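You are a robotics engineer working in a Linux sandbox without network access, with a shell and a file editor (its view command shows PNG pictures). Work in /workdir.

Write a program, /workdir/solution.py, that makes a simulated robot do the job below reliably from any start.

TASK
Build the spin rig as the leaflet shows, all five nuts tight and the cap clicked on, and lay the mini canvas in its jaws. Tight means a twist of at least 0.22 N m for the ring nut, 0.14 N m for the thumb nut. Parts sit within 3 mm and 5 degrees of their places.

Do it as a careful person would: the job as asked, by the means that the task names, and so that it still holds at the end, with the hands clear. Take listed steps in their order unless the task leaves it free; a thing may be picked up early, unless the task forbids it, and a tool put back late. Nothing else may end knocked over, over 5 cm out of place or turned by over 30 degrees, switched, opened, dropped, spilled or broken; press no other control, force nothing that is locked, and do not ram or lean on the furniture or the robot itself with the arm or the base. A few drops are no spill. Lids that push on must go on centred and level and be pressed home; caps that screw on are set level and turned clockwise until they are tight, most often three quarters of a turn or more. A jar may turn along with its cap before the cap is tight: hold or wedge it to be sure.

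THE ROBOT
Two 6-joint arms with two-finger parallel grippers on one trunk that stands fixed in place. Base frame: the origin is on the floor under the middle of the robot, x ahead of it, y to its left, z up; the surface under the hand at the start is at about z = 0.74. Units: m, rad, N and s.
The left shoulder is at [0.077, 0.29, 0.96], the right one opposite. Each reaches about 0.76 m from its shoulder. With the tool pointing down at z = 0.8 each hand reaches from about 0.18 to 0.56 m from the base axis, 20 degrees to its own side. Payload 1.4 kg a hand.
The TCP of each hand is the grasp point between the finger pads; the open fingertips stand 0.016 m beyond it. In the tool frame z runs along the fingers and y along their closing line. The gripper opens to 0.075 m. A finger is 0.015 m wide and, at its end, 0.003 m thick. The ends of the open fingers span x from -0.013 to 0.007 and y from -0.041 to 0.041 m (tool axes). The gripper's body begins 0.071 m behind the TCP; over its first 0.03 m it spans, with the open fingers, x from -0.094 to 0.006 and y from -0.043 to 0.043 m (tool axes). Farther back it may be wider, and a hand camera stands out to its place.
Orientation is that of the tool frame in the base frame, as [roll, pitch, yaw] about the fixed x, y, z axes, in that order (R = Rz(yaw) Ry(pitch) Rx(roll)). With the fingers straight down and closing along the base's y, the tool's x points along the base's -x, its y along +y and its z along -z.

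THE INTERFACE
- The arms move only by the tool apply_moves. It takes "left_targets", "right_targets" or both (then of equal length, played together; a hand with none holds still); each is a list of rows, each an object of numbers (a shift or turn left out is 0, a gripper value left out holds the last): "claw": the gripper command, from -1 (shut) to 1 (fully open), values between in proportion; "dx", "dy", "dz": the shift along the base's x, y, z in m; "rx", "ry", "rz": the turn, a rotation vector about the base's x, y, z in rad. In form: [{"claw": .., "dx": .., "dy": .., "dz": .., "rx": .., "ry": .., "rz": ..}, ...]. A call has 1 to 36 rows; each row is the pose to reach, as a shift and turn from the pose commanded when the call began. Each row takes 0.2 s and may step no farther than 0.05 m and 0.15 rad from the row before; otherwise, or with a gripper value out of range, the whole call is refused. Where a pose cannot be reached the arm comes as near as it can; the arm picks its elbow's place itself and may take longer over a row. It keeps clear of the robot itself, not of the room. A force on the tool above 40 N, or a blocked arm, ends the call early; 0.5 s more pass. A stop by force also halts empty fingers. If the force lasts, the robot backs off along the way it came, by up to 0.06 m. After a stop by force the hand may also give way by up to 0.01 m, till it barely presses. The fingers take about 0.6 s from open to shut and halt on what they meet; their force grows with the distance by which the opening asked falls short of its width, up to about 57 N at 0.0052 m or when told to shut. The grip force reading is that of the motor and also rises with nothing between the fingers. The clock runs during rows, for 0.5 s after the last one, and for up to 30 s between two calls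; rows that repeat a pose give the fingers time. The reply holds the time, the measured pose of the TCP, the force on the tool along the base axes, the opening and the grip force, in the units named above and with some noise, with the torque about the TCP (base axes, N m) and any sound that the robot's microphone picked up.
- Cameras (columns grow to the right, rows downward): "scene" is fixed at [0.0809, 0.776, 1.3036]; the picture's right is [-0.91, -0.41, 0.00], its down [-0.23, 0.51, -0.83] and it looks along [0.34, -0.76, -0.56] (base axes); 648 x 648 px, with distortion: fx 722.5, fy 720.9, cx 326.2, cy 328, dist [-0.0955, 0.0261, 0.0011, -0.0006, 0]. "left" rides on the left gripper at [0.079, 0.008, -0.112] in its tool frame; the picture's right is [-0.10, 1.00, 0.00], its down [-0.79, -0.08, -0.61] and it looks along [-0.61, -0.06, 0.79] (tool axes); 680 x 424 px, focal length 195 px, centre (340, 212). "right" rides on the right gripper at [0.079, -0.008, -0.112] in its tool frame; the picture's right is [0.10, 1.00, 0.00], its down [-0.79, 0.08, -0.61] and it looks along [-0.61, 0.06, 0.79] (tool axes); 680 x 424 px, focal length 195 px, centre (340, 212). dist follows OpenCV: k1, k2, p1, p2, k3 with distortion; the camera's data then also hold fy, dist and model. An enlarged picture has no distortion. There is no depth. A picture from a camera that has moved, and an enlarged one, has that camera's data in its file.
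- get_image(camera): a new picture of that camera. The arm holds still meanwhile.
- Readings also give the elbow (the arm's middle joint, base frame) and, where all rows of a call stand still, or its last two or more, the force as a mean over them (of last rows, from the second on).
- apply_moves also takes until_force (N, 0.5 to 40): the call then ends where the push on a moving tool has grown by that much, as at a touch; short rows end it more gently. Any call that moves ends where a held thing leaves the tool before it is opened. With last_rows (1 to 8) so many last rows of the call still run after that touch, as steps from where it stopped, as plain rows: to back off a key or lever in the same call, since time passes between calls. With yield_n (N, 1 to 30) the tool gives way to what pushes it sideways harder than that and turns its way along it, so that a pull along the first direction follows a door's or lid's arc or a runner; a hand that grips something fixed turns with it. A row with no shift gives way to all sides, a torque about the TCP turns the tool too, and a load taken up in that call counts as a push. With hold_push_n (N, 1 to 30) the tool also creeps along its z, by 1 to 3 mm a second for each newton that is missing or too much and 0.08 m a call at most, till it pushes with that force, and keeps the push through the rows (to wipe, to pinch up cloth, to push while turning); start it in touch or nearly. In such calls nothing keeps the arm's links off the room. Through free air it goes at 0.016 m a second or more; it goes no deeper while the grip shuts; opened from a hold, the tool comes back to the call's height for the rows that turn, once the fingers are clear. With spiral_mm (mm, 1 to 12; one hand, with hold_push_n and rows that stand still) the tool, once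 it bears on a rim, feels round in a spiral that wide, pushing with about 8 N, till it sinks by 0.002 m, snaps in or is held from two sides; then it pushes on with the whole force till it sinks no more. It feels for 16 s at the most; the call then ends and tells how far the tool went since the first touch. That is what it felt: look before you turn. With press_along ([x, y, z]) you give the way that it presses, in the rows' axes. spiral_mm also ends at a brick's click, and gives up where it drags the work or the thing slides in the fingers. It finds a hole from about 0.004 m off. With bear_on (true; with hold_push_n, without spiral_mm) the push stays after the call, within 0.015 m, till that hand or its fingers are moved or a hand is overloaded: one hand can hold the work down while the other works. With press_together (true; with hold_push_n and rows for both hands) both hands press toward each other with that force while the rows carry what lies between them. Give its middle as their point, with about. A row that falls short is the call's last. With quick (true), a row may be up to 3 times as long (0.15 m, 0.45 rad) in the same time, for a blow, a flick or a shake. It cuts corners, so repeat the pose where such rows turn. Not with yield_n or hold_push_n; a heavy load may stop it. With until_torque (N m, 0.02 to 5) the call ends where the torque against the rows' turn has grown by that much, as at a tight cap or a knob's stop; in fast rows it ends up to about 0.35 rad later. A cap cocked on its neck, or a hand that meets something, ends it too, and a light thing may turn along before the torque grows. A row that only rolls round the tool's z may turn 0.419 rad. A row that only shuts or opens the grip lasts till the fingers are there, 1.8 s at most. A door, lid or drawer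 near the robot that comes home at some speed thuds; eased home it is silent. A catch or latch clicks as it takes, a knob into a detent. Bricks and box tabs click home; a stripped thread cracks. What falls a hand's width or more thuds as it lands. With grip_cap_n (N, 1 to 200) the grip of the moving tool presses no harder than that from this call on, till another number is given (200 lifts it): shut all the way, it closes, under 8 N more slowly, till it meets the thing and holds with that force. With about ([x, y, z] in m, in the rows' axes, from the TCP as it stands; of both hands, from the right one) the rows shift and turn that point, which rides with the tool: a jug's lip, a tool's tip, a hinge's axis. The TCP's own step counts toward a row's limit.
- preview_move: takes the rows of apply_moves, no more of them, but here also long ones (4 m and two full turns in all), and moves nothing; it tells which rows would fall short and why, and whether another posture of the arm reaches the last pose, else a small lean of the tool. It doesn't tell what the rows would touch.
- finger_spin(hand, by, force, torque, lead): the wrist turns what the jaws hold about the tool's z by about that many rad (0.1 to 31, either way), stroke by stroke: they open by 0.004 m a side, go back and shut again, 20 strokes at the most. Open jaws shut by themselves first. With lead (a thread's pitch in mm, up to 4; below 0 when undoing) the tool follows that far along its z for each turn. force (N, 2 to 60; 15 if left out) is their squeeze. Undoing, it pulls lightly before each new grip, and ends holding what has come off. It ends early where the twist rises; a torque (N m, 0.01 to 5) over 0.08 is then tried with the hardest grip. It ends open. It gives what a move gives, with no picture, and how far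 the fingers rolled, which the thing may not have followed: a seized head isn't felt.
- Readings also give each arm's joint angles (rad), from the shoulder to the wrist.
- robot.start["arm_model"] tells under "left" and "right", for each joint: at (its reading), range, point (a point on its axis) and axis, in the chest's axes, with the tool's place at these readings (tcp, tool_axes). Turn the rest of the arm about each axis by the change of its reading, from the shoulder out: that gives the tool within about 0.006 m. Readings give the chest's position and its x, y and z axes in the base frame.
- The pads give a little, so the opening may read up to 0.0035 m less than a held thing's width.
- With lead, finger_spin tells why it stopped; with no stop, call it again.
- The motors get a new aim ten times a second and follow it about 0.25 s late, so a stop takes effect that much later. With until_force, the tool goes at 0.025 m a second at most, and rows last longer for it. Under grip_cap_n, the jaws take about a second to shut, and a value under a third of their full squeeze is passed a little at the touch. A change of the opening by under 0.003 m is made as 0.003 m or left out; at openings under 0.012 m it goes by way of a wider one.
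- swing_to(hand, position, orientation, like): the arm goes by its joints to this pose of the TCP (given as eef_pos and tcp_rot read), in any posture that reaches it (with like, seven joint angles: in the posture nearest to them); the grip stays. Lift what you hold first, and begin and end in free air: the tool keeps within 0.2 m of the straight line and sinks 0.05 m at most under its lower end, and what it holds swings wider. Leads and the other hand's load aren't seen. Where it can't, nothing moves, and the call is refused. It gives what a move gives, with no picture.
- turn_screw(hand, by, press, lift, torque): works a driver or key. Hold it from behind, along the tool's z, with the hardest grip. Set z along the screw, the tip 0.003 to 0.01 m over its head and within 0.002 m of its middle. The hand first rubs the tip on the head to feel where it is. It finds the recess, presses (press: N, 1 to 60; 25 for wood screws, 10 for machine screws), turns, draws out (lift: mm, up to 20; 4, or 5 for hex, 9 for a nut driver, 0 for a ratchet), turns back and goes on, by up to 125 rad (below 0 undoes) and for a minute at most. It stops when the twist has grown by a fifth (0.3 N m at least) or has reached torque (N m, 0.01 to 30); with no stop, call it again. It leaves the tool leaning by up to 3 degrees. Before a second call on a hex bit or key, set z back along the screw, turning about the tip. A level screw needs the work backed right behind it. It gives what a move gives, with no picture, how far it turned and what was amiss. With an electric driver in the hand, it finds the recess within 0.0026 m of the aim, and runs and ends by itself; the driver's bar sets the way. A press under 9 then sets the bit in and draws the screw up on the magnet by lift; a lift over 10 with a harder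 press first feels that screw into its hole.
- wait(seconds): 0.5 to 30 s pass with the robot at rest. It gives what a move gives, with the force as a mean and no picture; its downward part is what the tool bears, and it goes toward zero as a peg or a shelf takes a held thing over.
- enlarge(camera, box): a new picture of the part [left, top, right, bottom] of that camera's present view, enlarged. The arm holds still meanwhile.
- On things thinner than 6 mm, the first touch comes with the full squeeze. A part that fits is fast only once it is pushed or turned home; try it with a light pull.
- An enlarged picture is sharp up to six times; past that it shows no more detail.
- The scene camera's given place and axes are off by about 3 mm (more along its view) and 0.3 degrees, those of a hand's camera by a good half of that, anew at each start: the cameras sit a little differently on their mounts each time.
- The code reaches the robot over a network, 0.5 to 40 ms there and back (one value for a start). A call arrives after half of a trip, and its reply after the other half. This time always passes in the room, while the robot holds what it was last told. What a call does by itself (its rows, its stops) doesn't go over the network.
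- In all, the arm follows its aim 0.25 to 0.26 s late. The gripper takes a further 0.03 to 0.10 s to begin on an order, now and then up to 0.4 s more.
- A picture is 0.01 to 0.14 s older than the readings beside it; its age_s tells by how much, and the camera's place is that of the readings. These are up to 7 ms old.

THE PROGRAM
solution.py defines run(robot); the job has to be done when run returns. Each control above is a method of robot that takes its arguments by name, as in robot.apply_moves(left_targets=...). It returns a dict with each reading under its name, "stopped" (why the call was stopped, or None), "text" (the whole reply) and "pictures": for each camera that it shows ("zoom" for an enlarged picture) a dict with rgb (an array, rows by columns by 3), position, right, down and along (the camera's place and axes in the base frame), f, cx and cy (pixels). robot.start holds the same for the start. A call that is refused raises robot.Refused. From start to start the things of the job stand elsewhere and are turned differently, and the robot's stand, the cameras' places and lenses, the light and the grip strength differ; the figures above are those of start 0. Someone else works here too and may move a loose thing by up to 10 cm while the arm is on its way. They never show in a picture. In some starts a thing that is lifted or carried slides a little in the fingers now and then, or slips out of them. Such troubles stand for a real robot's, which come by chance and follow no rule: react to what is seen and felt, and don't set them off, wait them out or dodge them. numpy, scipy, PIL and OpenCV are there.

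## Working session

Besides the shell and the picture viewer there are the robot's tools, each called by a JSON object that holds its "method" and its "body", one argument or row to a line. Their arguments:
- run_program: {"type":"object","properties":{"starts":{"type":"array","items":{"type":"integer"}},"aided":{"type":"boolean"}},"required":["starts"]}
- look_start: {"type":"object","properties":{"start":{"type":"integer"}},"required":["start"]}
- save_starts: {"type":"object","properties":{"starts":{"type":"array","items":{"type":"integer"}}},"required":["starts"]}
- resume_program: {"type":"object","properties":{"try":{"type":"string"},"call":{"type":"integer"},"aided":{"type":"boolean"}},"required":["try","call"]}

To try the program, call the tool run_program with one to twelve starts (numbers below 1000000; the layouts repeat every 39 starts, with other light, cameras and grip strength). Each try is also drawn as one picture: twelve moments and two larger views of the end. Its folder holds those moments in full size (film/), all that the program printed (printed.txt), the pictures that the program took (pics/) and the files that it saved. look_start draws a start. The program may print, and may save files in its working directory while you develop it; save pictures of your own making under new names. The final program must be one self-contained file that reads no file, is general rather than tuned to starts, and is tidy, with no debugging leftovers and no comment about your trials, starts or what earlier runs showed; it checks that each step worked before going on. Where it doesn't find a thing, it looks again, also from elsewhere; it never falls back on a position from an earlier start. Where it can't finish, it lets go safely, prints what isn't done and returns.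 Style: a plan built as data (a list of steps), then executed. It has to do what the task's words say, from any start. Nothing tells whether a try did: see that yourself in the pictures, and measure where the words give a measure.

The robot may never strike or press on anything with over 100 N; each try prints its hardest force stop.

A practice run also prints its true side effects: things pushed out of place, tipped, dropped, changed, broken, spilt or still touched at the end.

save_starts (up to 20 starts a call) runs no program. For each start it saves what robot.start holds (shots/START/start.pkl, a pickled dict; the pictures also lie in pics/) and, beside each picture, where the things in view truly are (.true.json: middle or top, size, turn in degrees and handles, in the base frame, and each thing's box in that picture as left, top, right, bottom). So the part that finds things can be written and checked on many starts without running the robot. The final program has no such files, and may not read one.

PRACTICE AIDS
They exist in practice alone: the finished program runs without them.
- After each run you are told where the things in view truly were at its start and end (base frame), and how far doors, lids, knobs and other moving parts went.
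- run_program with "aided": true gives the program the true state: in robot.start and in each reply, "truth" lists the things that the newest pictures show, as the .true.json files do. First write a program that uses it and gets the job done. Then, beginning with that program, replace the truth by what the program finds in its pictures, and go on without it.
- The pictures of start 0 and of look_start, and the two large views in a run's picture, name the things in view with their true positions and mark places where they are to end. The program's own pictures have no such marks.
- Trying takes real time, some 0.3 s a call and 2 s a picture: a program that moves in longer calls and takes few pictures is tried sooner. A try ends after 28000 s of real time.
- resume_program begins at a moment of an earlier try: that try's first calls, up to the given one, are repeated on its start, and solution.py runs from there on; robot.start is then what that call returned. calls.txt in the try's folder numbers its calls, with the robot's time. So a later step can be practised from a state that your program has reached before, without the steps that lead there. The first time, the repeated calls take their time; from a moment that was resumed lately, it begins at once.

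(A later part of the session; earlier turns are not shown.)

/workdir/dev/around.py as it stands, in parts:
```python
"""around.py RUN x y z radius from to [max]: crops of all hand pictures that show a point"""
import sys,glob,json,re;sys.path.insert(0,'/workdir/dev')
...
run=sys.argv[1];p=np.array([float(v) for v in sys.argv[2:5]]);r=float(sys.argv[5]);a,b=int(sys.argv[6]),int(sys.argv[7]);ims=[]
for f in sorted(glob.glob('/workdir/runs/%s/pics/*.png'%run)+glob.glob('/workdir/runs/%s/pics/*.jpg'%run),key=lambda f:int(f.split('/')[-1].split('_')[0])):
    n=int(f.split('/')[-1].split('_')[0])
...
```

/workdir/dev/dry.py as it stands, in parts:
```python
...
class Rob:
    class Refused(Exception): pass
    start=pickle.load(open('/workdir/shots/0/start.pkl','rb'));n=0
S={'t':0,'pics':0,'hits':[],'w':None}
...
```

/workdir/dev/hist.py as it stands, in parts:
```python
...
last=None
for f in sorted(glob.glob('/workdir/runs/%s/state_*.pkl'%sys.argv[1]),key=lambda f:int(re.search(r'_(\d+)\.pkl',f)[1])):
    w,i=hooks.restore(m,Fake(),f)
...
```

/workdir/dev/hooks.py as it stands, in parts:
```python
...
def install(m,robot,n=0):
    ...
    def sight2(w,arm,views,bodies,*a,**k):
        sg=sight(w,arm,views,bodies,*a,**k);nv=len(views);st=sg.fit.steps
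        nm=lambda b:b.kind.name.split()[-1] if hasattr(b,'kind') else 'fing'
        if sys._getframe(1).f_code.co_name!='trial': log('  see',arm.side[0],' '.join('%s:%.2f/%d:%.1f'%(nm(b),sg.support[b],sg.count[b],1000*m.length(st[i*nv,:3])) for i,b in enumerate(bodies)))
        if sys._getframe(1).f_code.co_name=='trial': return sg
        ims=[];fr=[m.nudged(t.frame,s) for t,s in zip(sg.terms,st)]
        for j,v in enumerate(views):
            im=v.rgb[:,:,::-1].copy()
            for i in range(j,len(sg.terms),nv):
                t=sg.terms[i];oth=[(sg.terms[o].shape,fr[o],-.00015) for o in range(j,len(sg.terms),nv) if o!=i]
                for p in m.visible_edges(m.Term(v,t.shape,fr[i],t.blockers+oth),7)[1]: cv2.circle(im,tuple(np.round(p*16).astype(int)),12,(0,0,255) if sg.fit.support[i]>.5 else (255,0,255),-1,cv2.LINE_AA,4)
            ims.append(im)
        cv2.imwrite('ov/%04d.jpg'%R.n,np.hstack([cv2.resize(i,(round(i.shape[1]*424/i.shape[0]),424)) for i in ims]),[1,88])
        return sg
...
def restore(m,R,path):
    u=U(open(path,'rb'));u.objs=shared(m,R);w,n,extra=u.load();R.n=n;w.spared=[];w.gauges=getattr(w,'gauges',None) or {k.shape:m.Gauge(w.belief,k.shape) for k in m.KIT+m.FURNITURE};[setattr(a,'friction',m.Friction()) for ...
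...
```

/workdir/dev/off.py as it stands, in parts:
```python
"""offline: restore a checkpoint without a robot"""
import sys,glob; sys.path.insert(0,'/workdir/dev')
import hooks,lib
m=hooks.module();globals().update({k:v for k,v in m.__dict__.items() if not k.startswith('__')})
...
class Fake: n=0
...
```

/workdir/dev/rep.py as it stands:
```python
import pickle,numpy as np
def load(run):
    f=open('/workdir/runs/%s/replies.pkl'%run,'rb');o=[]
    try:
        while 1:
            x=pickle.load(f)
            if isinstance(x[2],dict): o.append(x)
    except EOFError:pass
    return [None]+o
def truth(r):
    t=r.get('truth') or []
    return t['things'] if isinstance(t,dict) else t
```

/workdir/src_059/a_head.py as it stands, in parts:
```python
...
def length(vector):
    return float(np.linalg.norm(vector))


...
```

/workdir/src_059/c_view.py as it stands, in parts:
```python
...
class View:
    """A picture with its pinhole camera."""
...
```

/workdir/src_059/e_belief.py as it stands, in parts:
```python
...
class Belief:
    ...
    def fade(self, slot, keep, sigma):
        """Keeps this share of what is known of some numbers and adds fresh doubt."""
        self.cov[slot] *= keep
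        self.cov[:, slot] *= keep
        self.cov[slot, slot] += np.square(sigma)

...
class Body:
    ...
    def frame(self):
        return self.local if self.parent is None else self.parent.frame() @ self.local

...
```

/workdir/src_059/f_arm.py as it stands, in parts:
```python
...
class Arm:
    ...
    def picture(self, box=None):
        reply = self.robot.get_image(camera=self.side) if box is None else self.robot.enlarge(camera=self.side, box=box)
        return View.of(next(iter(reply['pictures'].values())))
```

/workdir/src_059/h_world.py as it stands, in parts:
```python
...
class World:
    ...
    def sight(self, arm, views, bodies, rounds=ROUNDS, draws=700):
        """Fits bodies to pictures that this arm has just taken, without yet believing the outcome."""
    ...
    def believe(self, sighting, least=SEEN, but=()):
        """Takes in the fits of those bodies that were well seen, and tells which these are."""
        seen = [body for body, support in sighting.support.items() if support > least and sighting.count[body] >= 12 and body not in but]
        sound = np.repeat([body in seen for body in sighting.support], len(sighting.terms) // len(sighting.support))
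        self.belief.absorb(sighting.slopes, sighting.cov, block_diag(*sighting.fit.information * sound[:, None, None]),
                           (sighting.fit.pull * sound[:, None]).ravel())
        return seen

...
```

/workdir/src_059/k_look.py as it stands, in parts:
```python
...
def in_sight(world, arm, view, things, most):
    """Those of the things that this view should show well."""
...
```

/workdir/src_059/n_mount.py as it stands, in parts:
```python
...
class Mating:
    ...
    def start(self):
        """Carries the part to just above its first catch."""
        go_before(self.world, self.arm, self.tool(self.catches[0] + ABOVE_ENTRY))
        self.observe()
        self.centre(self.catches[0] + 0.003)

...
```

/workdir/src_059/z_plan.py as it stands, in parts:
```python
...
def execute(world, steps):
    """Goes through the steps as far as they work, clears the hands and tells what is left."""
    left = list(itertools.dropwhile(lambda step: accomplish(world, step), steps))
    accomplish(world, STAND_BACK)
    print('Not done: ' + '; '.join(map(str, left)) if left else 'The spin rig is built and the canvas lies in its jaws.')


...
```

```bash
cd /workdir; cat > dev/play2.py <<'E'
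"""exact offline replay of a recorded run from a checkpoint up to a call: w=replay(run,call)"""
import sys,glob,re,os;sys.path.insert(0,'/workdir/dev')
from off import *
import rep
class Stop(BaseException): pass
class Tape:
    class Refused(Exception): pass
    def __init__(s,run,stop=10**9):
        s.run,s.o,s.n,s.stop=run,rep.load(run),0,stop;d='/workdir/runs/'+run
        cs=[i for i,x in enumerate(s.o) if x and x[0] in('enlarge','get_image')]
        fs=sorted((f for f in glob.glob(d+'/pics/*.png') if int(os.path.basename(f).split('_')[0])),key=lambda f:int(os.path.basename(f).split('_')[0]))
        s.files=dict(zip(cs[::-1],fs[::-1]));s.start=hooks.pickle.load(open(d+'/start.pkl','rb'))
    def view(s,n): return View.of(s.pic(n))
    def pic(s,n): return dict(next(iter(s.o[n][2]['pictures'].values())),rgb=cv2.imread(s.files[n])[:,:,::-1].copy())
    def __getattr__(s,k):
        def g(**a):
            if s.n>=s.stop: raise Stop()
            s.n+=1;name,args,r=s.o[s.n]
            if name!=k: print('MISMATCH',s.n,name,k);raise Stop()
            return dict(r,pictures={'zoom':s.pic(s.n)}) if s.n in s.files else r
        return g
def checkpoint(run,call):
    n=max(x for x in (int(re.search(r'_(\d+)\.pkl',f)[1]) for f in glob.glob('/workdir/runs/%s/state_*.pkl'%run)) if x<=call)
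    T=Tape(run,call);w,i=hooks.restore(m,T,'/workdir/runs/%s/state_%d.pkl'%(run,n));return w,i,T
def replay(run,call,log=False):
    w,i,T=checkpoint(run,call);m.LOG=(lambda *a:print(T.n,*a)) if log else (lambda *a:None);m.CHECKPOINT=lambda *a:None;m.TRACE=hooks.tb
    try: m.execute(w,m.PLAN[i:])
    except Stop: pass
    m.LOG=print
    return w,T
def show(sg,bodies): return ' '.join('%s:%.2f/%d:%.1f'%(b.kind.name.split()[-1],sg.support[b],sg.count[b],1000*length(sg.fit.steps[i,:3])) for i,b in enumerate(bodies))
E
cat > /tmp/a.py <<'E'
import sys;sys.path.insert(0,'/workdir/dev')
from play2 import *
np.set_printoptions(precision=1)
for f in sorted(glob.glob('runs/059_start16/state_*.pkl'),key=lambda f:int(re.search(r'_(\d+)\.pkl',f)[1]))[8:32:2]:
    w,i=hooks.restore(m,Fake(),f);a=w.arms[1];sd=np.sqrt(np.diag(w.belief.cov))[a.slot]*1000
    print(f[-9:-4],i,a.errors[OFFSET]*1000,sd[OFFSET],a.errors[PLAY]*1000,a.errors[24:]*1000,w.one(BASE).frame()[:3,3]*1000)
w,T=replay('059_start16',1500);print(T.n)
a=w.arms[1];v=T.view(1502);th=in_sight(w,a,v,[t for t in w.things if t.fitted],6)
print(show(w.sight(a,[v],th),th))
w.belief.fade(a.slot[WOBBLE],1,np.full(6,0.008));sg=w.sight(a,[v],th);print(show(sg,th));e=a.errors.copy();f=a.frame();w.believe(sg);print((a.errors-e)[WOBBLE]*1000,gap(a.frame(),f)*1000,a.last_way)
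E
python /tmp/a.py
```

```text
e_300 10 [-13.3  -8.1  -1.3  75.8  34.6 -81. ] [2.9 3.5 3.8 2.1 0.9 2.2] [2.8 2.  0.6 1.3 1.1 1.2] [ 3.6  4.  -2.9  0.4 -0.4  0.2] [ 480.2 -135.3  740.1]
e_372 12 [-12.5  -9.1   0.1  76.7  34.8 -80.1] [2.6 3.4 3.5 2.  0.9 2.1] [2.8 2.  0.6 1.3 1.  1.2] [ 3.6  4.1 -3.1  0.6 -0.3  0.2] [ 479.9 -134.9  740.1]
e_543 13 [-11.4 -10.    0.2  76.7  35.1 -79.7] [2.6 3.2 3.3 1.9 0.7 2.1] [2.8 1.9 0.5 1.2 1.4 0.8] [ 3.5  4.1 -3.3  0.5 -0.5 -0. ] [ 479.9 -134.8  740.1]
e_613 15 [-11.4 -10.6   0.9  78.   35.2 -79.8] [2.5 3.  3.  1.7 0.7 2. ] [2.7 1.9 0.4 1.1 1.4 0.8] [ 3.6  4.  -3.   0.5 -0.4  0.5] [ 480.  -134.9  740.1]
e_678 16 [-11.3  -9.9   0.4  77.6  35.5 -79.7] [2.5 2.7 2.8 1.6 0.6 1.9] [2.7 2.  0.4 1.1 1.3 0.6] [ 3.5  3.9 -2.9  0.5 -0.4  0.2] [ 480.1 -134.9  740. ]
e_756 18 [-11.4 -10.6   0.6  77.4  35.3 -80.2] [2.4 2.6 2.7 1.5 0.6 1.9] [2.7 2.  0.4 1.1 1.3 0.6] [ 3.6  3.9 -2.7  0.5 -0.4  0.4] [ 480.1 -134.9  740. ]
e_971 19 [-12.1 -10.4   1.4  77.3  35.3 -80.1] [2.4 2.5 2.6 1.5 0.5 1.9] [2.7 2.  0.4 1.  1.8 0.6] [ 3.5  4.  -2.8  0.6 -0.4  0.2] [ 480.1 -135.   740.1]
_1181 20 [-11.4 -13.7   4.   76.9  35.7 -79.3] [2.3 2.3 2.5 1.4 0.5 1.8] [2.7 2.  0.4 1.  2.1 0.6] [ 3.5  3.9 -4.   0.6 -0.4 -0.8] [ 479.9 -134.9  740.1]
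_1447 21 [-11.7 -12.9   4.   77.   35.7 -79.4] [2.3 2.3 2.5 1.4 0.5 1.8] [2.7 2.  0.4 0.9 2.4 0.6] [ 3.4  3.9 -4.2  0.6 -0.4 -0.9] [ 479.8 -135.   740. ]
_1603 21 [-12.6 -13.2   2.4  79.9  35.8 -80.5] [2.1 2.1 2.4 1.3 0.5 1.8] [2.7 2.  0.4 1.  2.4 0.5] [ 3.6  3.7 -4.5  0.6 -0.4 -1. ] [ 479.9 -135.   740. ]
_1644 21 [-12.2 -13.5   2.3  80.9  35.8 -80.5] [2.  2.1 2.4 1.3 0.4 1.8] [2.7 2.  0.4 0.9 2.4 0.5] [ 3.6  3.5 -4.6  0.7 -0.3 -1. ] [ 479.9 -135.   740. ]
_1790 21 [-12.  -12.5   1.1  80.9  35.4 -80.5] [2.  2.1 2.4 1.3 0.4 1.8] [2.7 2.  0.5 0.8 2.3 0.3] [ 3.2  3.7 -4.5  0.7 -0.1 -0.9] [ 479.9 -135.   740. ]
1500
bar:0.20/221:0.9 base:0.32/85:0.9 bar:0.07/137:0.8 jaw:0.28/302:0.8 hub:0.38/34:0.9 sleeve:0.08/24:0.9
bar:0.88/251:11.0 base:0.69/100:12.2 bar:0.79/154:10.9 jaw:0.72/231:10.3 hub:0.65/65:11.1 sleeve:0.50/20:11.9
[ 7.7 -3.9 16.2 14.7  3.2 -2.4] [-7.   1.8 -1.  -7.1 26.3 10.3] [-1.  1. -1.  1.  1. -1.]
```

```bash
cd /workdir; wc -l src/*.py
```

```text
    98 src/a_head.py
   130 src/b_shape.py
   184 src/c_view.py
    86 src/d_robot.py
    80 src/e_belief.py
   224 src/f_arm.py
    97 src/g_parts.py
   166 src/h_world.py
   239 src/i_find.py
   196 src/j_move.py
   146 src/k_look.py
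   145 src/l_grasp.py
   198 src/m_handle.py
   166 src/n_mount.py
    66 src/o_rotor.py
   209 src/p_fetch.py
    69 src/p_room.py
   138 src/q_screw.py
   144 src/z_plan.py
  2781 total
A stop of one hand resets the commanded pose of BOTH hands. Checkpoint 041 call 522 = ring nut tight (set right arm .command=None after restore).
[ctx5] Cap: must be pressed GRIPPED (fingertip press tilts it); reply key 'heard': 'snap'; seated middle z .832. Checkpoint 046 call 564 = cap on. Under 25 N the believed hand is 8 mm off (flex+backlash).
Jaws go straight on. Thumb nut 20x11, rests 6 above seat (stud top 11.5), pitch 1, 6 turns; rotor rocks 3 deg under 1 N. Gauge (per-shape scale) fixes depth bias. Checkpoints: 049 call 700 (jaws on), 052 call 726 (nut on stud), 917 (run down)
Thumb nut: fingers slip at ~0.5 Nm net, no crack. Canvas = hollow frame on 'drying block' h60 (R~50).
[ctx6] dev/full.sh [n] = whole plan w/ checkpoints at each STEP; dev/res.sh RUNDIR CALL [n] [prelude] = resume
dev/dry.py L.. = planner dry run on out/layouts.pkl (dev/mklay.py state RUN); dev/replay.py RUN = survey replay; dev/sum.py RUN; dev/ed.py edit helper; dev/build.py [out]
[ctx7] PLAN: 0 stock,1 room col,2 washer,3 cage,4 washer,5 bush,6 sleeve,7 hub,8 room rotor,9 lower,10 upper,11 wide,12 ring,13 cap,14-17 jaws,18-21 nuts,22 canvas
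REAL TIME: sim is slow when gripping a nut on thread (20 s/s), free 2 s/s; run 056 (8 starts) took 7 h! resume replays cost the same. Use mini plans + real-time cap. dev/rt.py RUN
```

```bash
cd /workdir; cat src/a_head.py src/b_shape.py src/c_view.py src/d_robot.py
```

```text
"""Builds the spin rig of the leaflet with two arms and lays the mini canvas in its jaws."""
import itertools
from collections import namedtuple
from contextlib import contextmanager, suppress
from functools import cached_property, lru_cache

import cv2
import numpy as np
from scipy.linalg import block_diag
from scipy.optimize import linear_sum_assignment
from scipy.spatial import ConvexHull
from scipy.spatial.transform import Rotation

MM = 1e-3
DEG = np.pi / 180
TABLE_Z = 0.74
UP = np.array([0.0, 0.0, 1.0])


class Trouble(Exception):
    """Something did not work; the step may be tried again."""


class NoRoom(Trouble):
    """No way was found that keeps the usual distance from everything."""


class Dropped(Trouble):
    """A thing has slipped out of the fingers."""


# ---------------------------------------------------------------- rigid motions

def turn(vector):
    return cv2.Rodrigues(np.asarray(vector, float))[0]


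def turn_vector(matrix):
    return Rotation.from_matrix(matrix).as_rotvec()


def pose(position=(0, 0, 0), rotation=None):
    out = np.eye(4)
    out[:3, 3] = position
    if rotation is not None:
        out[:3, :3] = rotation
    return out


def upright(x, y, z=TABLE_Z, yaw=0.0):
    return pose((x, y, z), turn((0, 0, yaw)))


def inverse(frame):
    return pose(-frame[:3, :3].T @ frame[:3, 3], frame[:3, :3].T)


def carry(frame, points):
    return np.asarray(points, float) @ frame[:3, :3].T + frame[:3, 3]


def nudged(frame, step):
    """The frame shifted by step[:3] and turned about its own origin by step[3:], in its parent's axes."""
    return pose(frame[:3, 3] + step[:3], turn(step[3:6]) @ frame[:3, :3])


def shifted(frame, shift):
    return pose(frame[:3, 3] + shift, frame[:3, :3])


def gap(goal, frame):
    """The step that nudges frame onto goal."""
    return np.r_[goal[:3, 3] - frame[:3, 3], turn_vector(goal[:3, :3] @ frame[:3, :3].T)]


def length(vector):
    return float(np.linalg.norm(vector))


def unit(vector):
    return np.asarray(vector, float) / max(length(vector), 1e-12)


def wrap(angle, period=2 * np.pi):
    return (angle + period / 2) % period - period / 2


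def yaw_of(frame):
    return float(np.arctan2(frame[1, 0] - frame[0, 1], frame[0, 0] + frame[1, 1]))


def angle_between(a, b):
    return float(np.arctan2(length(np.cross(a, b)), np.dot(a, b)))


def doubts(sideways, height, tilt, yaw):
    """Standard deviations of a pose, given in mm and degrees."""
    return np.array([sideways * MM, sideways * MM, height * MM, tilt * DEG, tilt * DEG, yaw * DEG])
# ---------------------------------------------------------------- shapes

class Shape:
    """A rigid thing as convex solids, which hide and collide, and the edges it shows. Sizes are given in mm."""

    def __init__(self):
        self.drums, self.hulls, self.corners = [], [], []
        self.circles, self.lines, self.sides = [], [], []

    def circle(self, radius, z, x=0.0, y=0.0):
        self.circles.append(np.array([x, y, z, radius]) * MM)
        return self

    def drum(self, radius, z0, z1, x=0.0, y=0.0, rims='both', sides=True):
        drum = np.array([x, y, radius, z0, z1]) * MM
        self.drums.append(drum)
        if sides:
            self.sides.append(drum)
        for z in {'both': (z0, z1), 'top': (z1,), 'foot': (z0,), 'none': ()}[rims]:
            self.circle(radius, z, x, y)
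        return self

    def line(self, a, b):
        self.lines.append(np.array([a, b], float) * MM)
        return self

    def hull(self, corners):
        corners = np.array(corners, float) * MM
        self.hulls.append(np.unique(np.round(ConvexHull(corners).equations, 7), axis=0))
        self.corners.append(corners)
        return self

    def prism(self, outline, y0, y1):
        """A convex outline of (x, z) corners drawn out along y."""
        for (xa, za), (xb, zb) in zip(outline, outline[1:] + outline[:1]):
            self.line((xa, y0, za), (xa, y1, za))
            for y in (y0, y1):
                self.line((xa, y, za), (xb, y, zb))
        return self.hull([(x, y, z) for x, z in outline for y in (y0, y1)])

    def block(self, x0, x1, y0, y1, z0, z1):
        """A box whose edges are not looked for."""
        return self.hull(list(itertools.product((x0, x1), (y0, y1), (z0, z1))))

    def box(self, x0, x1, y0, y1, z0, z1):
        return self.prism([(x0, z0), (x1, z0), (x1, z1), (x0, z1)], y0, y1)

    def edges(self, eye, spacing):
        """Points on all edges that an eye at this place may see, with their directions."""
        points, ways = [], []
        for x, y, z, radius in self.circles:
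            count = int(np.clip(2 * np.pi * radius / spacing, 10, 120))
            a = (np.arange(count) + 0.5) * 2 * np.pi / count
            points.append(np.c_[x + radius * np.cos(a), y + radius * np.sin(a), np.full(count, z)])
            ways.append(np.c_[-np.sin(a), np.cos(a), np.zeros(count)])
        lines = list(self.lines)
        for x, y, radius, z0, z1 in self.sides:
            away = np.hypot(eye[0] - x, eye[1] - y)
            if away > radius * 1.05:
                for side in (-1, 1):
                    a = np.arctan2(eye[1] - y, eye[0] - x) + side * np.arccos(radius / away)
                    lines.append(np.array([[x + radius * np.cos(a), y + radius * np.sin(a), z] for z in (z0, z1)]))
        for a, b in lines:
            count = int(np.clip(length(b - a) / spacing, 1, 50))
            points.append(a + np.outer((np.arange(count) + 0.5) / count, b - a))
            ways.append(np.tile(unit(b - a), (count, 1)))
        return np.vstack(points), np.vstack(ways)

    def hides(self, eye, points, margin):
        """Which points lie behind the solids, grown by margin, as seen from eye."""
        rays = points - eye
        rays[np.abs(rays) < 1e-9] = 1e-9
        hidden = np.zeros(len(points), bool)
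        for x, y, radius, z0, z1 in self.drums:
            ex, ey = eye[0] - x, eye[1] - y
            a = rays[:, 0] ** 2 + rays[:, 1] ** 2
            b = ex * rays[:, 0] + ey * rays[:, 1]
            root = b * b - a * (ex * ex + ey * ey - (radius + margin) ** 2)
            half = np.sqrt(np.maximum(root, 0))
            ta, tb = (z0 - margin - eye[2]) / rays[:, 2], (z1 + margin - eye[2]) / rays[:, 2]
            enter = np.maximum(np.maximum((-b - half) / a, np.minimum(ta, tb)), 0)
            leave = np.minimum(np.minimum((-b + half) / a, np.maximum(ta, tb)), 1)
            hidden |= (root > 0) & (enter < leave)
        for planes in self.hulls:
            speed = rays @ planes[:, :3].T
            speed[np.abs(speed) < 1e-12] = 1e-12
            t = (margin - planes[:, 3] - planes[:, :3] @ eye) / speed
            enter = np.maximum(np.where(speed < 0, t, 0).max(axis=1), 0)
            leave = np.minimum(np.where(speed > 0, t, 1).min(axis=1), 1)
            hidden |= enter < leave
        return hidden

    def distance(self, points):
        """How far points lie outside the solids, at the least."""
        out = np.full(len(points), np.inf)
        for x, y, radius, z0, z1 in self.drums:
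            across = np.hypot(points[:, 0] - x, points[:, 1] - y) - radius
            along = np.maximum(z0 - points[:, 2], points[:, 2] - z1)
            outside = np.hypot(np.maximum(across, 0), np.maximum(along, 0))
            out = np.minimum(out, outside + np.minimum(np.maximum(across, along), 0))
        for planes in self.hulls:
            out = np.minimum(out, (points @ planes[:, :3].T + planes[:, 3]).max(axis=1))
        return out

    @lru_cache(None)
    def skin(self, spacing):
        """Points all over the solids, about this far apart."""
        points = []
        for x, y, radius, z0, z1 in self.drums:
            heights = np.linspace(z0, z1, int((z1 - z0) / spacing) + 2)
            rings = [(radius, z) for z in heights] + [(r, z) for r in np.arange(0, radius, spacing) for z in (z0, z1)]
            for r, z in rings:
                a = np.linspace(0, 2 * np.pi, max(int(2 * np.pi * r / spacing), 8), endpoint=False)
                points.append(np.c_[x + r * np.cos(a), y + r * np.sin(a), np.full(len(a), z)])
        for corners in self.corners:
            points.insert(0, corners)
            for triangle in corners[ConvexHull(corners).simplices]:
                n = int(np.ptp(triangle, axis=0).max() / spacing) + 1
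                points.append(np.array([(i, j, n - i - j) for i in range(n + 1) for j in range(n + 1 - i)]) @ triangle / n)
        points = np.vstack(points)
        _, first = np.unique(np.round(points / (0.6 * spacing)), axis=0, return_index=True)
        return np.vstack(self.corners + [points[first]])

    @cached_property
    def ball(self):
        """Middle and radius of a ball round the shape."""
        points = np.vstack(self.corners + [[(x + r * np.cos(a), y + r * np.sin(a), z) for a in np.arange(8) * np.pi / 4
                                            for z in (z0, z1)] for x, y, r, z0, z1 in self.drums])
        middle = (points.min(axis=0) + points.max(axis=0)) / 2
        return middle, np.linalg.norm(points - middle, axis=1).max()
# ---------------------------------------------------------------- pictures and edge fitting

class View:
    """A picture with its pinhole camera."""

    def __init__(self, rgb, focal, centre):
        self.rgb, self.focal, self.centre = np.ascontiguousarray(rgb[:, :, :3]), float(focal), np.array(centre, float)
        self.height, self.width = self.rgb.shape[:2]
        self.tone = cv2.GaussianBlur(np.sqrt(self.rgb.astype(np.float32) + 12) * 16, (0, 0), 0.7)

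    @classmethod
    def of(cls, picture):
        return cls(picture['rgb'], picture['f'], (picture['cx'] - 0.5, picture['cy'] - 0.5))

    @cached_property
    def halved(self):
        even = self.rgb[:self.height // 2 * 2, :self.width // 2 * 2]
        return View(cv2.resize(even, None, fx=0.5, fy=0.5, interpolation=cv2.INTER_AREA), self.focal / 2,
                    (self.centre - 0.5) / 2)

    def level(self, halvings):
        return self.halved.level(halvings - 1) if halvings > 0 else self

    def project(self, points):
        return points[..., :2] / np.maximum(points[..., 2:], 1e-3) * self.focal + self.centre

    def rays(self, pixels):
        flat = (np.asarray(pixels, float) - self.centre) / self.focal
        return np.concatenate([flat, np.ones(flat.shape[:-1] + (1,))], axis=-1)

    def holds(self, pixels, border=2):
        return ((pixels[..., 0] > border) & (pixels[..., 0] < self.width - 1 - border)
                & (pixels[..., 1] > border) & (pixels[..., 1] < self.height - 1 - border))

    def steps_across(self, pixels, normals, reach):
        """How sharply the colour changes along each normal, at whole pixels from -reach to reach."""
        offsets = np.arange(-reach - 1, reach + 2)
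        tangents = normals[:, ::-1] * (1, -1)
        line = pixels[:, None] + offsets[None, :, None] * normals[:, None]
        profile = sum(sample(self.tone, line + k * tangents[:, None]) for k in (-1.5, 0, 1.5)) / 3
        return np.linalg.norm(profile[:, 2:] - profile[:, :-2], axis=2) / 2

    def edginess(self, pixels, normals):
        """From 0 to 1, how clearly there is an edge at each of these rows of pixels."""
        contrast = np.linalg.norm(sample(self.tone, pixels + normals) - sample(self.tone, pixels - normals), axis=2)
        return contrast / (contrast + 20)


def sample(image, pixels):
    return cv2.remap(image, pixels.astype(np.float32), None, cv2.INTER_LINEAR, borderMode=cv2.BORDER_REPLICATE)


Term = namedtuple('Term', 'view shape frame blockers')
Term.__doc__ = 'A shape at a pose before the camera of a view; blockers are (shape, pose, margin) of what may hide it.'
Fit = namedtuple('Fit', 'steps information pull support counts')
EDGE_FLOOR = 2.0


def may_cover(a, frame_a, b, frame_b):
    """Whether two shapes before a camera may cover one another."""
    def cone(shape, frame):
        middle = carry(frame, shape.ball[0])
        return unit(middle), np.arcsin(shape.ball[1] / length(middle)) if length(middle) > shape.ball[1] else np.pi
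    (way_a, half_a), (way_b, half_b) = cone(a, frame_a), cone(b, frame_b)
    return way_a @ way_b > np.cos(min(half_a + half_b, np.pi)) - 1e-9


def unhidden(seen, blockers):
    """Which points before the camera no blocker hides."""
    keep = np.ones(len(seen), bool)
    for shape, frame, margin in blockers:
        back = inverse(frame)
        keep &= ~shape.hides(back[:3, 3], carry(back, seen), margin)
    return keep


def visible_edges(term, spacing=5.0):
    """The edge points of a term that are in sight: their places before the camera, pixels and normals."""
    view, shape, frame, blockers = term
    eye = inverse(frame)[:3, 3]
    points, ways = shape.edges(eye, spacing * max(frame[2, 3], 0.05) / view.focal)
    seen, ways = carry(frame, points), ways @ frame[:3, :3].T
    pixels = view.project(seen)
    along = view.project(seen + ways * 0.1 * MM) - pixels
    size = np.linalg.norm(along, axis=1)
    keep = (seen[:, 2] > 0.03) & view.holds(pixels, 3) & (size * seen[:, 2] > 0.025 * MM * view.focal)
    keep[keep] = unhidden(seen[keep], [(shape, frame, -0.15 * MM)] + blockers)
    return seen[keep], pixels[keep], (along[keep] / size[keep, None])[:, ::-1] * (1, -1)


def edge_slopes(view, seen, normals, origin):
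    """How far edge points move across their edges, in pixels, when their shape is nudged."""
    across = normals * view.focal / seen[:, 2:]
    by_shift = np.c_[across, -(across * seen[:, :2]).sum(axis=1) / seen[:, 2]]
    return np.c_[by_shift, np.cross(seen - origin, by_shift)]


def nearest_edges(view, pixels, normals, reach):
    """For each point the offset of the likeliest edge along its normal, and a weight for it."""
    steps = view.steps_across(pixels, normals, reach + 1)
    middle = steps[:, 1:-1]
    peak = (middle >= steps[:, :-2]) & (middle > steps[:, 2:]) & (middle > EDGE_FLOOR)
    offsets = np.arange(-reach, reach + 1)
    merit = peak * middle / (middle + 12) * np.exp(-0.5 * (offsets / (0.7 * reach)) ** 2)
    best = merit.argmax(axis=1)
    rows = np.arange(len(best))
    before, at, after = steps[rows, best], steps[rows, best + 1], steps[rows, best + 2]
    fine = 0.5 * (before - after) / np.minimum(before - 2 * at + after, -1e-6)
    return offsets[best] + np.clip(fine, -0.5, 0.5), (merit[rows, best] > 0) * at / (at + 6)


def fit_edges(terms, cov, rounds, start=None):
    """Nudges the terms till they lie on the edges in their pictures.

    cov tells how far, and how much together, they are expected to be off. rounds lists how often the picture
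    is halved and how many of its pixels far an edge is sought.
    """
    count = len(terms)
    steps = np.zeros((count, 6)) if start is None else np.array(start, float).reshape(count, 6)
    information, pull = np.zeros((count, 6, 6)), np.zeros((count, 6))
    support, counts = np.zeros(count), np.zeros(count, int)
    for halvings, reach in rounds:
        frames, found = [nudged(term.frame, step) for term, step in zip(terms, steps)], []
        for i, term in enumerate(terms):
            view = term.view.level(halvings)
            others = [(other.shape, frames[j], -0.15 * MM) for j, other in enumerate(terms) if j != i
                      and other.view is term.view and may_cover(term.shape, frames[i], other.shape, frames[j])]
            seen, pixels, normals = visible_edges(Term(view, term.shape, frames[i], term.blockers + others),
                                                  3.0 if halvings else 4.0)
            counts[i], support[i], information[i], pull[i] = len(seen), 0, 0, 0
            if len(seen):
                offsets, weights = nearest_edges(view, pixels, normals, reach)
                support[i] = np.mean((weights > 0.3) * (np.abs(offsets) < 1.3))
                slopes = edge_slopes(view, seen, normals, frames[i][:3, 3])
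                found.append((i, slopes, offsets + slopes @ steps[i], weights * min(1.0, np.sqrt(40 / len(seen)))))
        for scale in np.array([1.0, 0.6, 0.4, 0.3]) * max(reach, 3):
            for i, slopes, goal, weights in found:
                trusted = slopes.T * weights / (1 + ((goal - slopes @ steps[i]) / scale) ** 2) ** 2
                information[i], pull[i] = trusted @ slopes, trusted @ goal
            steps = np.linalg.solve(np.eye(6 * count) + cov @ block_diag(*information), cov @ pull.ravel()).reshape(-1, 6)
    return Fit(steps, information, pull, support, counts)


def search_edges(term, cov, rng, draws=700):
    """Draws nudges of one term as cov expects them and narrows down on the one that meets the most edges."""
    best, spread = np.zeros(6), 1.3
    values, vectors = np.linalg.eigh(cov)
    root, place = vectors * np.sqrt(np.maximum(values, 0)), np.zeros(6)
    for _ in range(4):
        frame = nudged(term.frame, best)
        seen, pixels, normals = visible_edges(term._replace(frame=frame))
        if len(seen) < 8:
            break
        stride = len(seen) // 120 + 1
        seen, normals = seen[::stride], normals[::stride]
        wander = spread * np.sqrt(np.mean(np.sum((edge_slopes(term.view, seen, normals, frame[:3, 3]) @ root) ** 2, axis=1)))
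        if wander < 1.0:
            break
        halvings = int(np.clip(np.log2(max(wander, 1) / 3), 0, np.log2(max(np.ptp(pixels, axis=0).max() / 24, 1))))
        view = term.view.level(min(halvings, 3))
        places = place + np.vstack([np.zeros(6), spread * rng.standard_normal((draws, 6))])
        moves = places @ root.T - best
        turned = np.einsum('kij,nj->kni', Rotation.from_rotvec(moves[:, 3:]).as_matrix(), seen - frame[:3, 3])
        spots = view.project(turned + frame[:3, 3] + moves[:, None, :3])
        merit = np.mean(view.edginess(spots, normals), axis=1) - 0.002 * np.sum(places[:, values > 1e-9] ** 2, axis=1)
        place = places[merit.argmax()]
        best, spread = root @ place, spread * 0.45
    return best


def search_all(terms, cov, stride, rng, draws):
    """Searches for one body after the other, each narrowing down the next. stride terms in a row show the same body."""
    start, counts = np.zeros(len(cov)), np.reshape([len(visible_edges(term)[0]) for term in terms], (-1, stride))
    for body in np.argsort(-counts.max(axis=1)):
        index = body * stride + counts[body].argmax()
        own, frames = slice(6 * index, 6 * index + 6), [nudged(term.frame, step) for term, step in zip(terms, start.reshape(-1, 6))]
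        others = [(terms[i].shape, frames[i], 0.0) for i in range(0, len(terms), stride) if i != body * stride
                  and may_cover(terms[i].shape, frames[i], terms[index].shape, frames[index])]
        term = terms[index]._replace(frame=frames[index], blockers=terms[index].blockers + others)
        if counts[body].max() >= 12:
            gain = cov[:, own] @ np.linalg.inv(cov[own, own] + np.diag(doubts(0.02, 0.02, 0.02, 0.02) ** 2))
            start = start + gain @ search_edges(term, cov[own, own], rng, draws)
            cov = cov - 0.93 * gain @ cov[own]
    return start
# ---------------------------------------------------------------- the robot's build

SHOULDERS = {'left': np.array([0.06, 0.3, 0.96]), 'right': np.array([0.06, -0.3, 0.96])}
SHOULDER_OUT, UPPER_ARM, FOREARM, WRIST, ELBOW_BEND = 0.02, 0.264, 0.25224, 0.074, 0.24013
TOOL_POINT = np.array([0.044, 0.0, 0.1663])
JOINT_LOW = np.array([-2.4, -1.536, 0.42, -1.536, -1.536, -2.059])
JOINT_HIGH = np.array([2.4, 2.059, 3.054, 1.536, 1.536, 2.059])
JOINT_AXES = (2, 1, 1, 1, 0, 2)
LINK_LOADS = ((1, 12.0, UPPER_ARM / 2), (2, 10.0, FOREARM / 2), (3, 6.0, 0.04), (5, 10.0, 0.06))
FULL_OPENING = 0.075
FINGERTIP = np.array([(-5, 0, 16), (5.5, 0, 16)]) * MM


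def link_frames(side, joints):
    """The frames of the six links and of the tool, for one posture or many."""
    joints = np.asarray(joints, float)
    angles = joints + (0, 0, -ELBOW_BEND, ELBOW_BEND, 0, 0)
    places = (SHOULDERS[side], (SHOULDER_OUT, 0, 0), (0, 0, UPPER_ARM), (0, 0, FOREARM), (0, 0, WRIST), (0, 0, 0))
    frame, frames = np.eye(4), []
    for i, (axis, place) in enumerate(zip(JOINT_AXES, places)):
        step = np.tile(pose(place), joints.shape[:-1] + (1, 1))
        a, b = (axis + 1) % 3, (axis + 2) % 3
        step[..., a, a] = step[..., b, b] = np.cos(angles[..., i])
        step[..., b, a] = np.sin(angles[..., i])
        step[..., a, b] = -step[..., b, a]
        frame = frame @ step
        frames.append(frame)
    return np.stack(frames + [frame @ pose(TOOL_POINT)], axis=-3)


def tool_frame(side, joints):
    return link_frames(side, joints)[..., 6, :, :]


def solve_joints(side, tool):
    """The joint angles for one tool pose or many; the elbow's is out of range where the arm is too short."""
    wrist = tool[..., :3, 3] - tool[..., :3, :3] @ TOOL_POINT - SHOULDERS[side]
    swing = np.arctan2(wrist[..., 1], wrist[..., 0])
    cos, sin = np.cos(swing)[..., None], np.sin(swing)[..., None]
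    outward, sideways = cos * tool[..., 0, :3] + sin * tool[..., 1, :3], cos * tool[..., 1, :3] - sin * tool[..., 0, :3]
    pitch = np.arctan2(outward[..., 2], tool[..., 2, 2]) % (2 * np.pi)
    out = np.hypot(wrist[..., 0], wrist[..., 1]) - SHOULDER_OUT - WRIST * np.sin(pitch)
    up = wrist[..., 2] - WRIST * np.cos(pitch)
    bend = np.arccos(np.clip((out ** 2 + up ** 2 - UPPER_ARM ** 2 - FOREARM ** 2) / (2 * UPPER_ARM * FOREARM), -1, 1))
    shoulder = np.arctan2(out, up) - np.arctan2(FOREARM * np.sin(bend), UPPER_ARM + FOREARM * np.cos(bend))
    return np.stack([swing, shoulder, bend + ELBOW_BEND, pitch - shoulder - bend - ELBOW_BEND,
                     -np.arcsin(np.clip(sideways[..., 2], -1, 1)), np.arctan2(sideways[..., 0], sideways[..., 1])], axis=-1)


def gravity_torques(frames):
    """Roughly what each joint bears, in N m."""
    torques = np.zeros(frames.shape[:-3] + (6,))
    for link, weight, along in LINK_LOADS:
        middle = frames[..., link, :3, 3] + along * frames[..., link, :3, 2]
        for joint in range(1, link + 1):
            moment = np.cross(middle - frames[..., joint, :3, 3], -weight * UP)
            torques[..., joint] += np.sum(moment * frames[..., joint, :3, JOINT_AXES[joint]], axis=-1)
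    return torques


def hand_pose(position, heading, tilt=0.0):
    """The tool with its camera looking toward heading, and its fingers leaning that way by tilt from straight down."""
    return pose(position, turn((0, 0, heading)) @ turn((0, np.pi - tilt, 0)))


def finger_shape(sign):
    """One finger in tool axes, its pad at y = 0."""
    levels = ((16, -5, 5.5, 3), (-11, -25, 6.5, 8.5), (-55, -60, 7.5, 27))
    shape = Shape()
    for pair in zip(levels, levels[1:]):
        shape.hull([(x, sign * y, z) for z, x0, x1, thick in pair for x in (x0, x1) for y in (0, thick)])
    for a, b in (((-4.8, 0, 16), (-34.8, 0, -24)), ((5.5, 0, 15.6), (-4.8, 0, 16)),
                 ((5.5, 2.8, 15.9), (5.5, 7.9, -10.8)), ((5.5, 7.9, -10.8), (5.5, 13.3, -21.5))):
        shape.line(np.multiply(a, (1, sign, 1)), np.multiply(b, (1, sign, 1)))
    return shape


FINGERS = {sign: finger_shape(sign) for sign in (-1, 1)}
FINGER_ROOTS = {sign: Shape().block(-95, 8, 0, sign * 28, -71, -55) for sign in (-1, 1)}
PALM = Shape().block(-92, 2, -50, 50, -95, -58).drum(31, -200, -95, -44).block(-100, -70, -16, 16, -132, -95)
CAMERA_STALK = Shape().block(-15, 70, -14, 14, -133, -113).block(68, 106, -22, 22, -142, -103)
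ARM_LINKS = {1: Shape().block(-38, 38, -42, 42, 20, 300),
             2: Shape().hull([(x, y, z) for z, x0 in ((-40, -95), (285, -38)) for x in (x0, 38) for y in (-42, 42)]),
             3: Shape().block(-82, 36, -36, 36, -35, 108)}
PLATFORM = Shape().block(-75, 167, -437, 437, 788, 855).drum(45, 855, 1500)
PEDESTALS = Shape().drum(68, 855, 1060, 60, 300).drum(68, 855, 1060, 60, -300)
```

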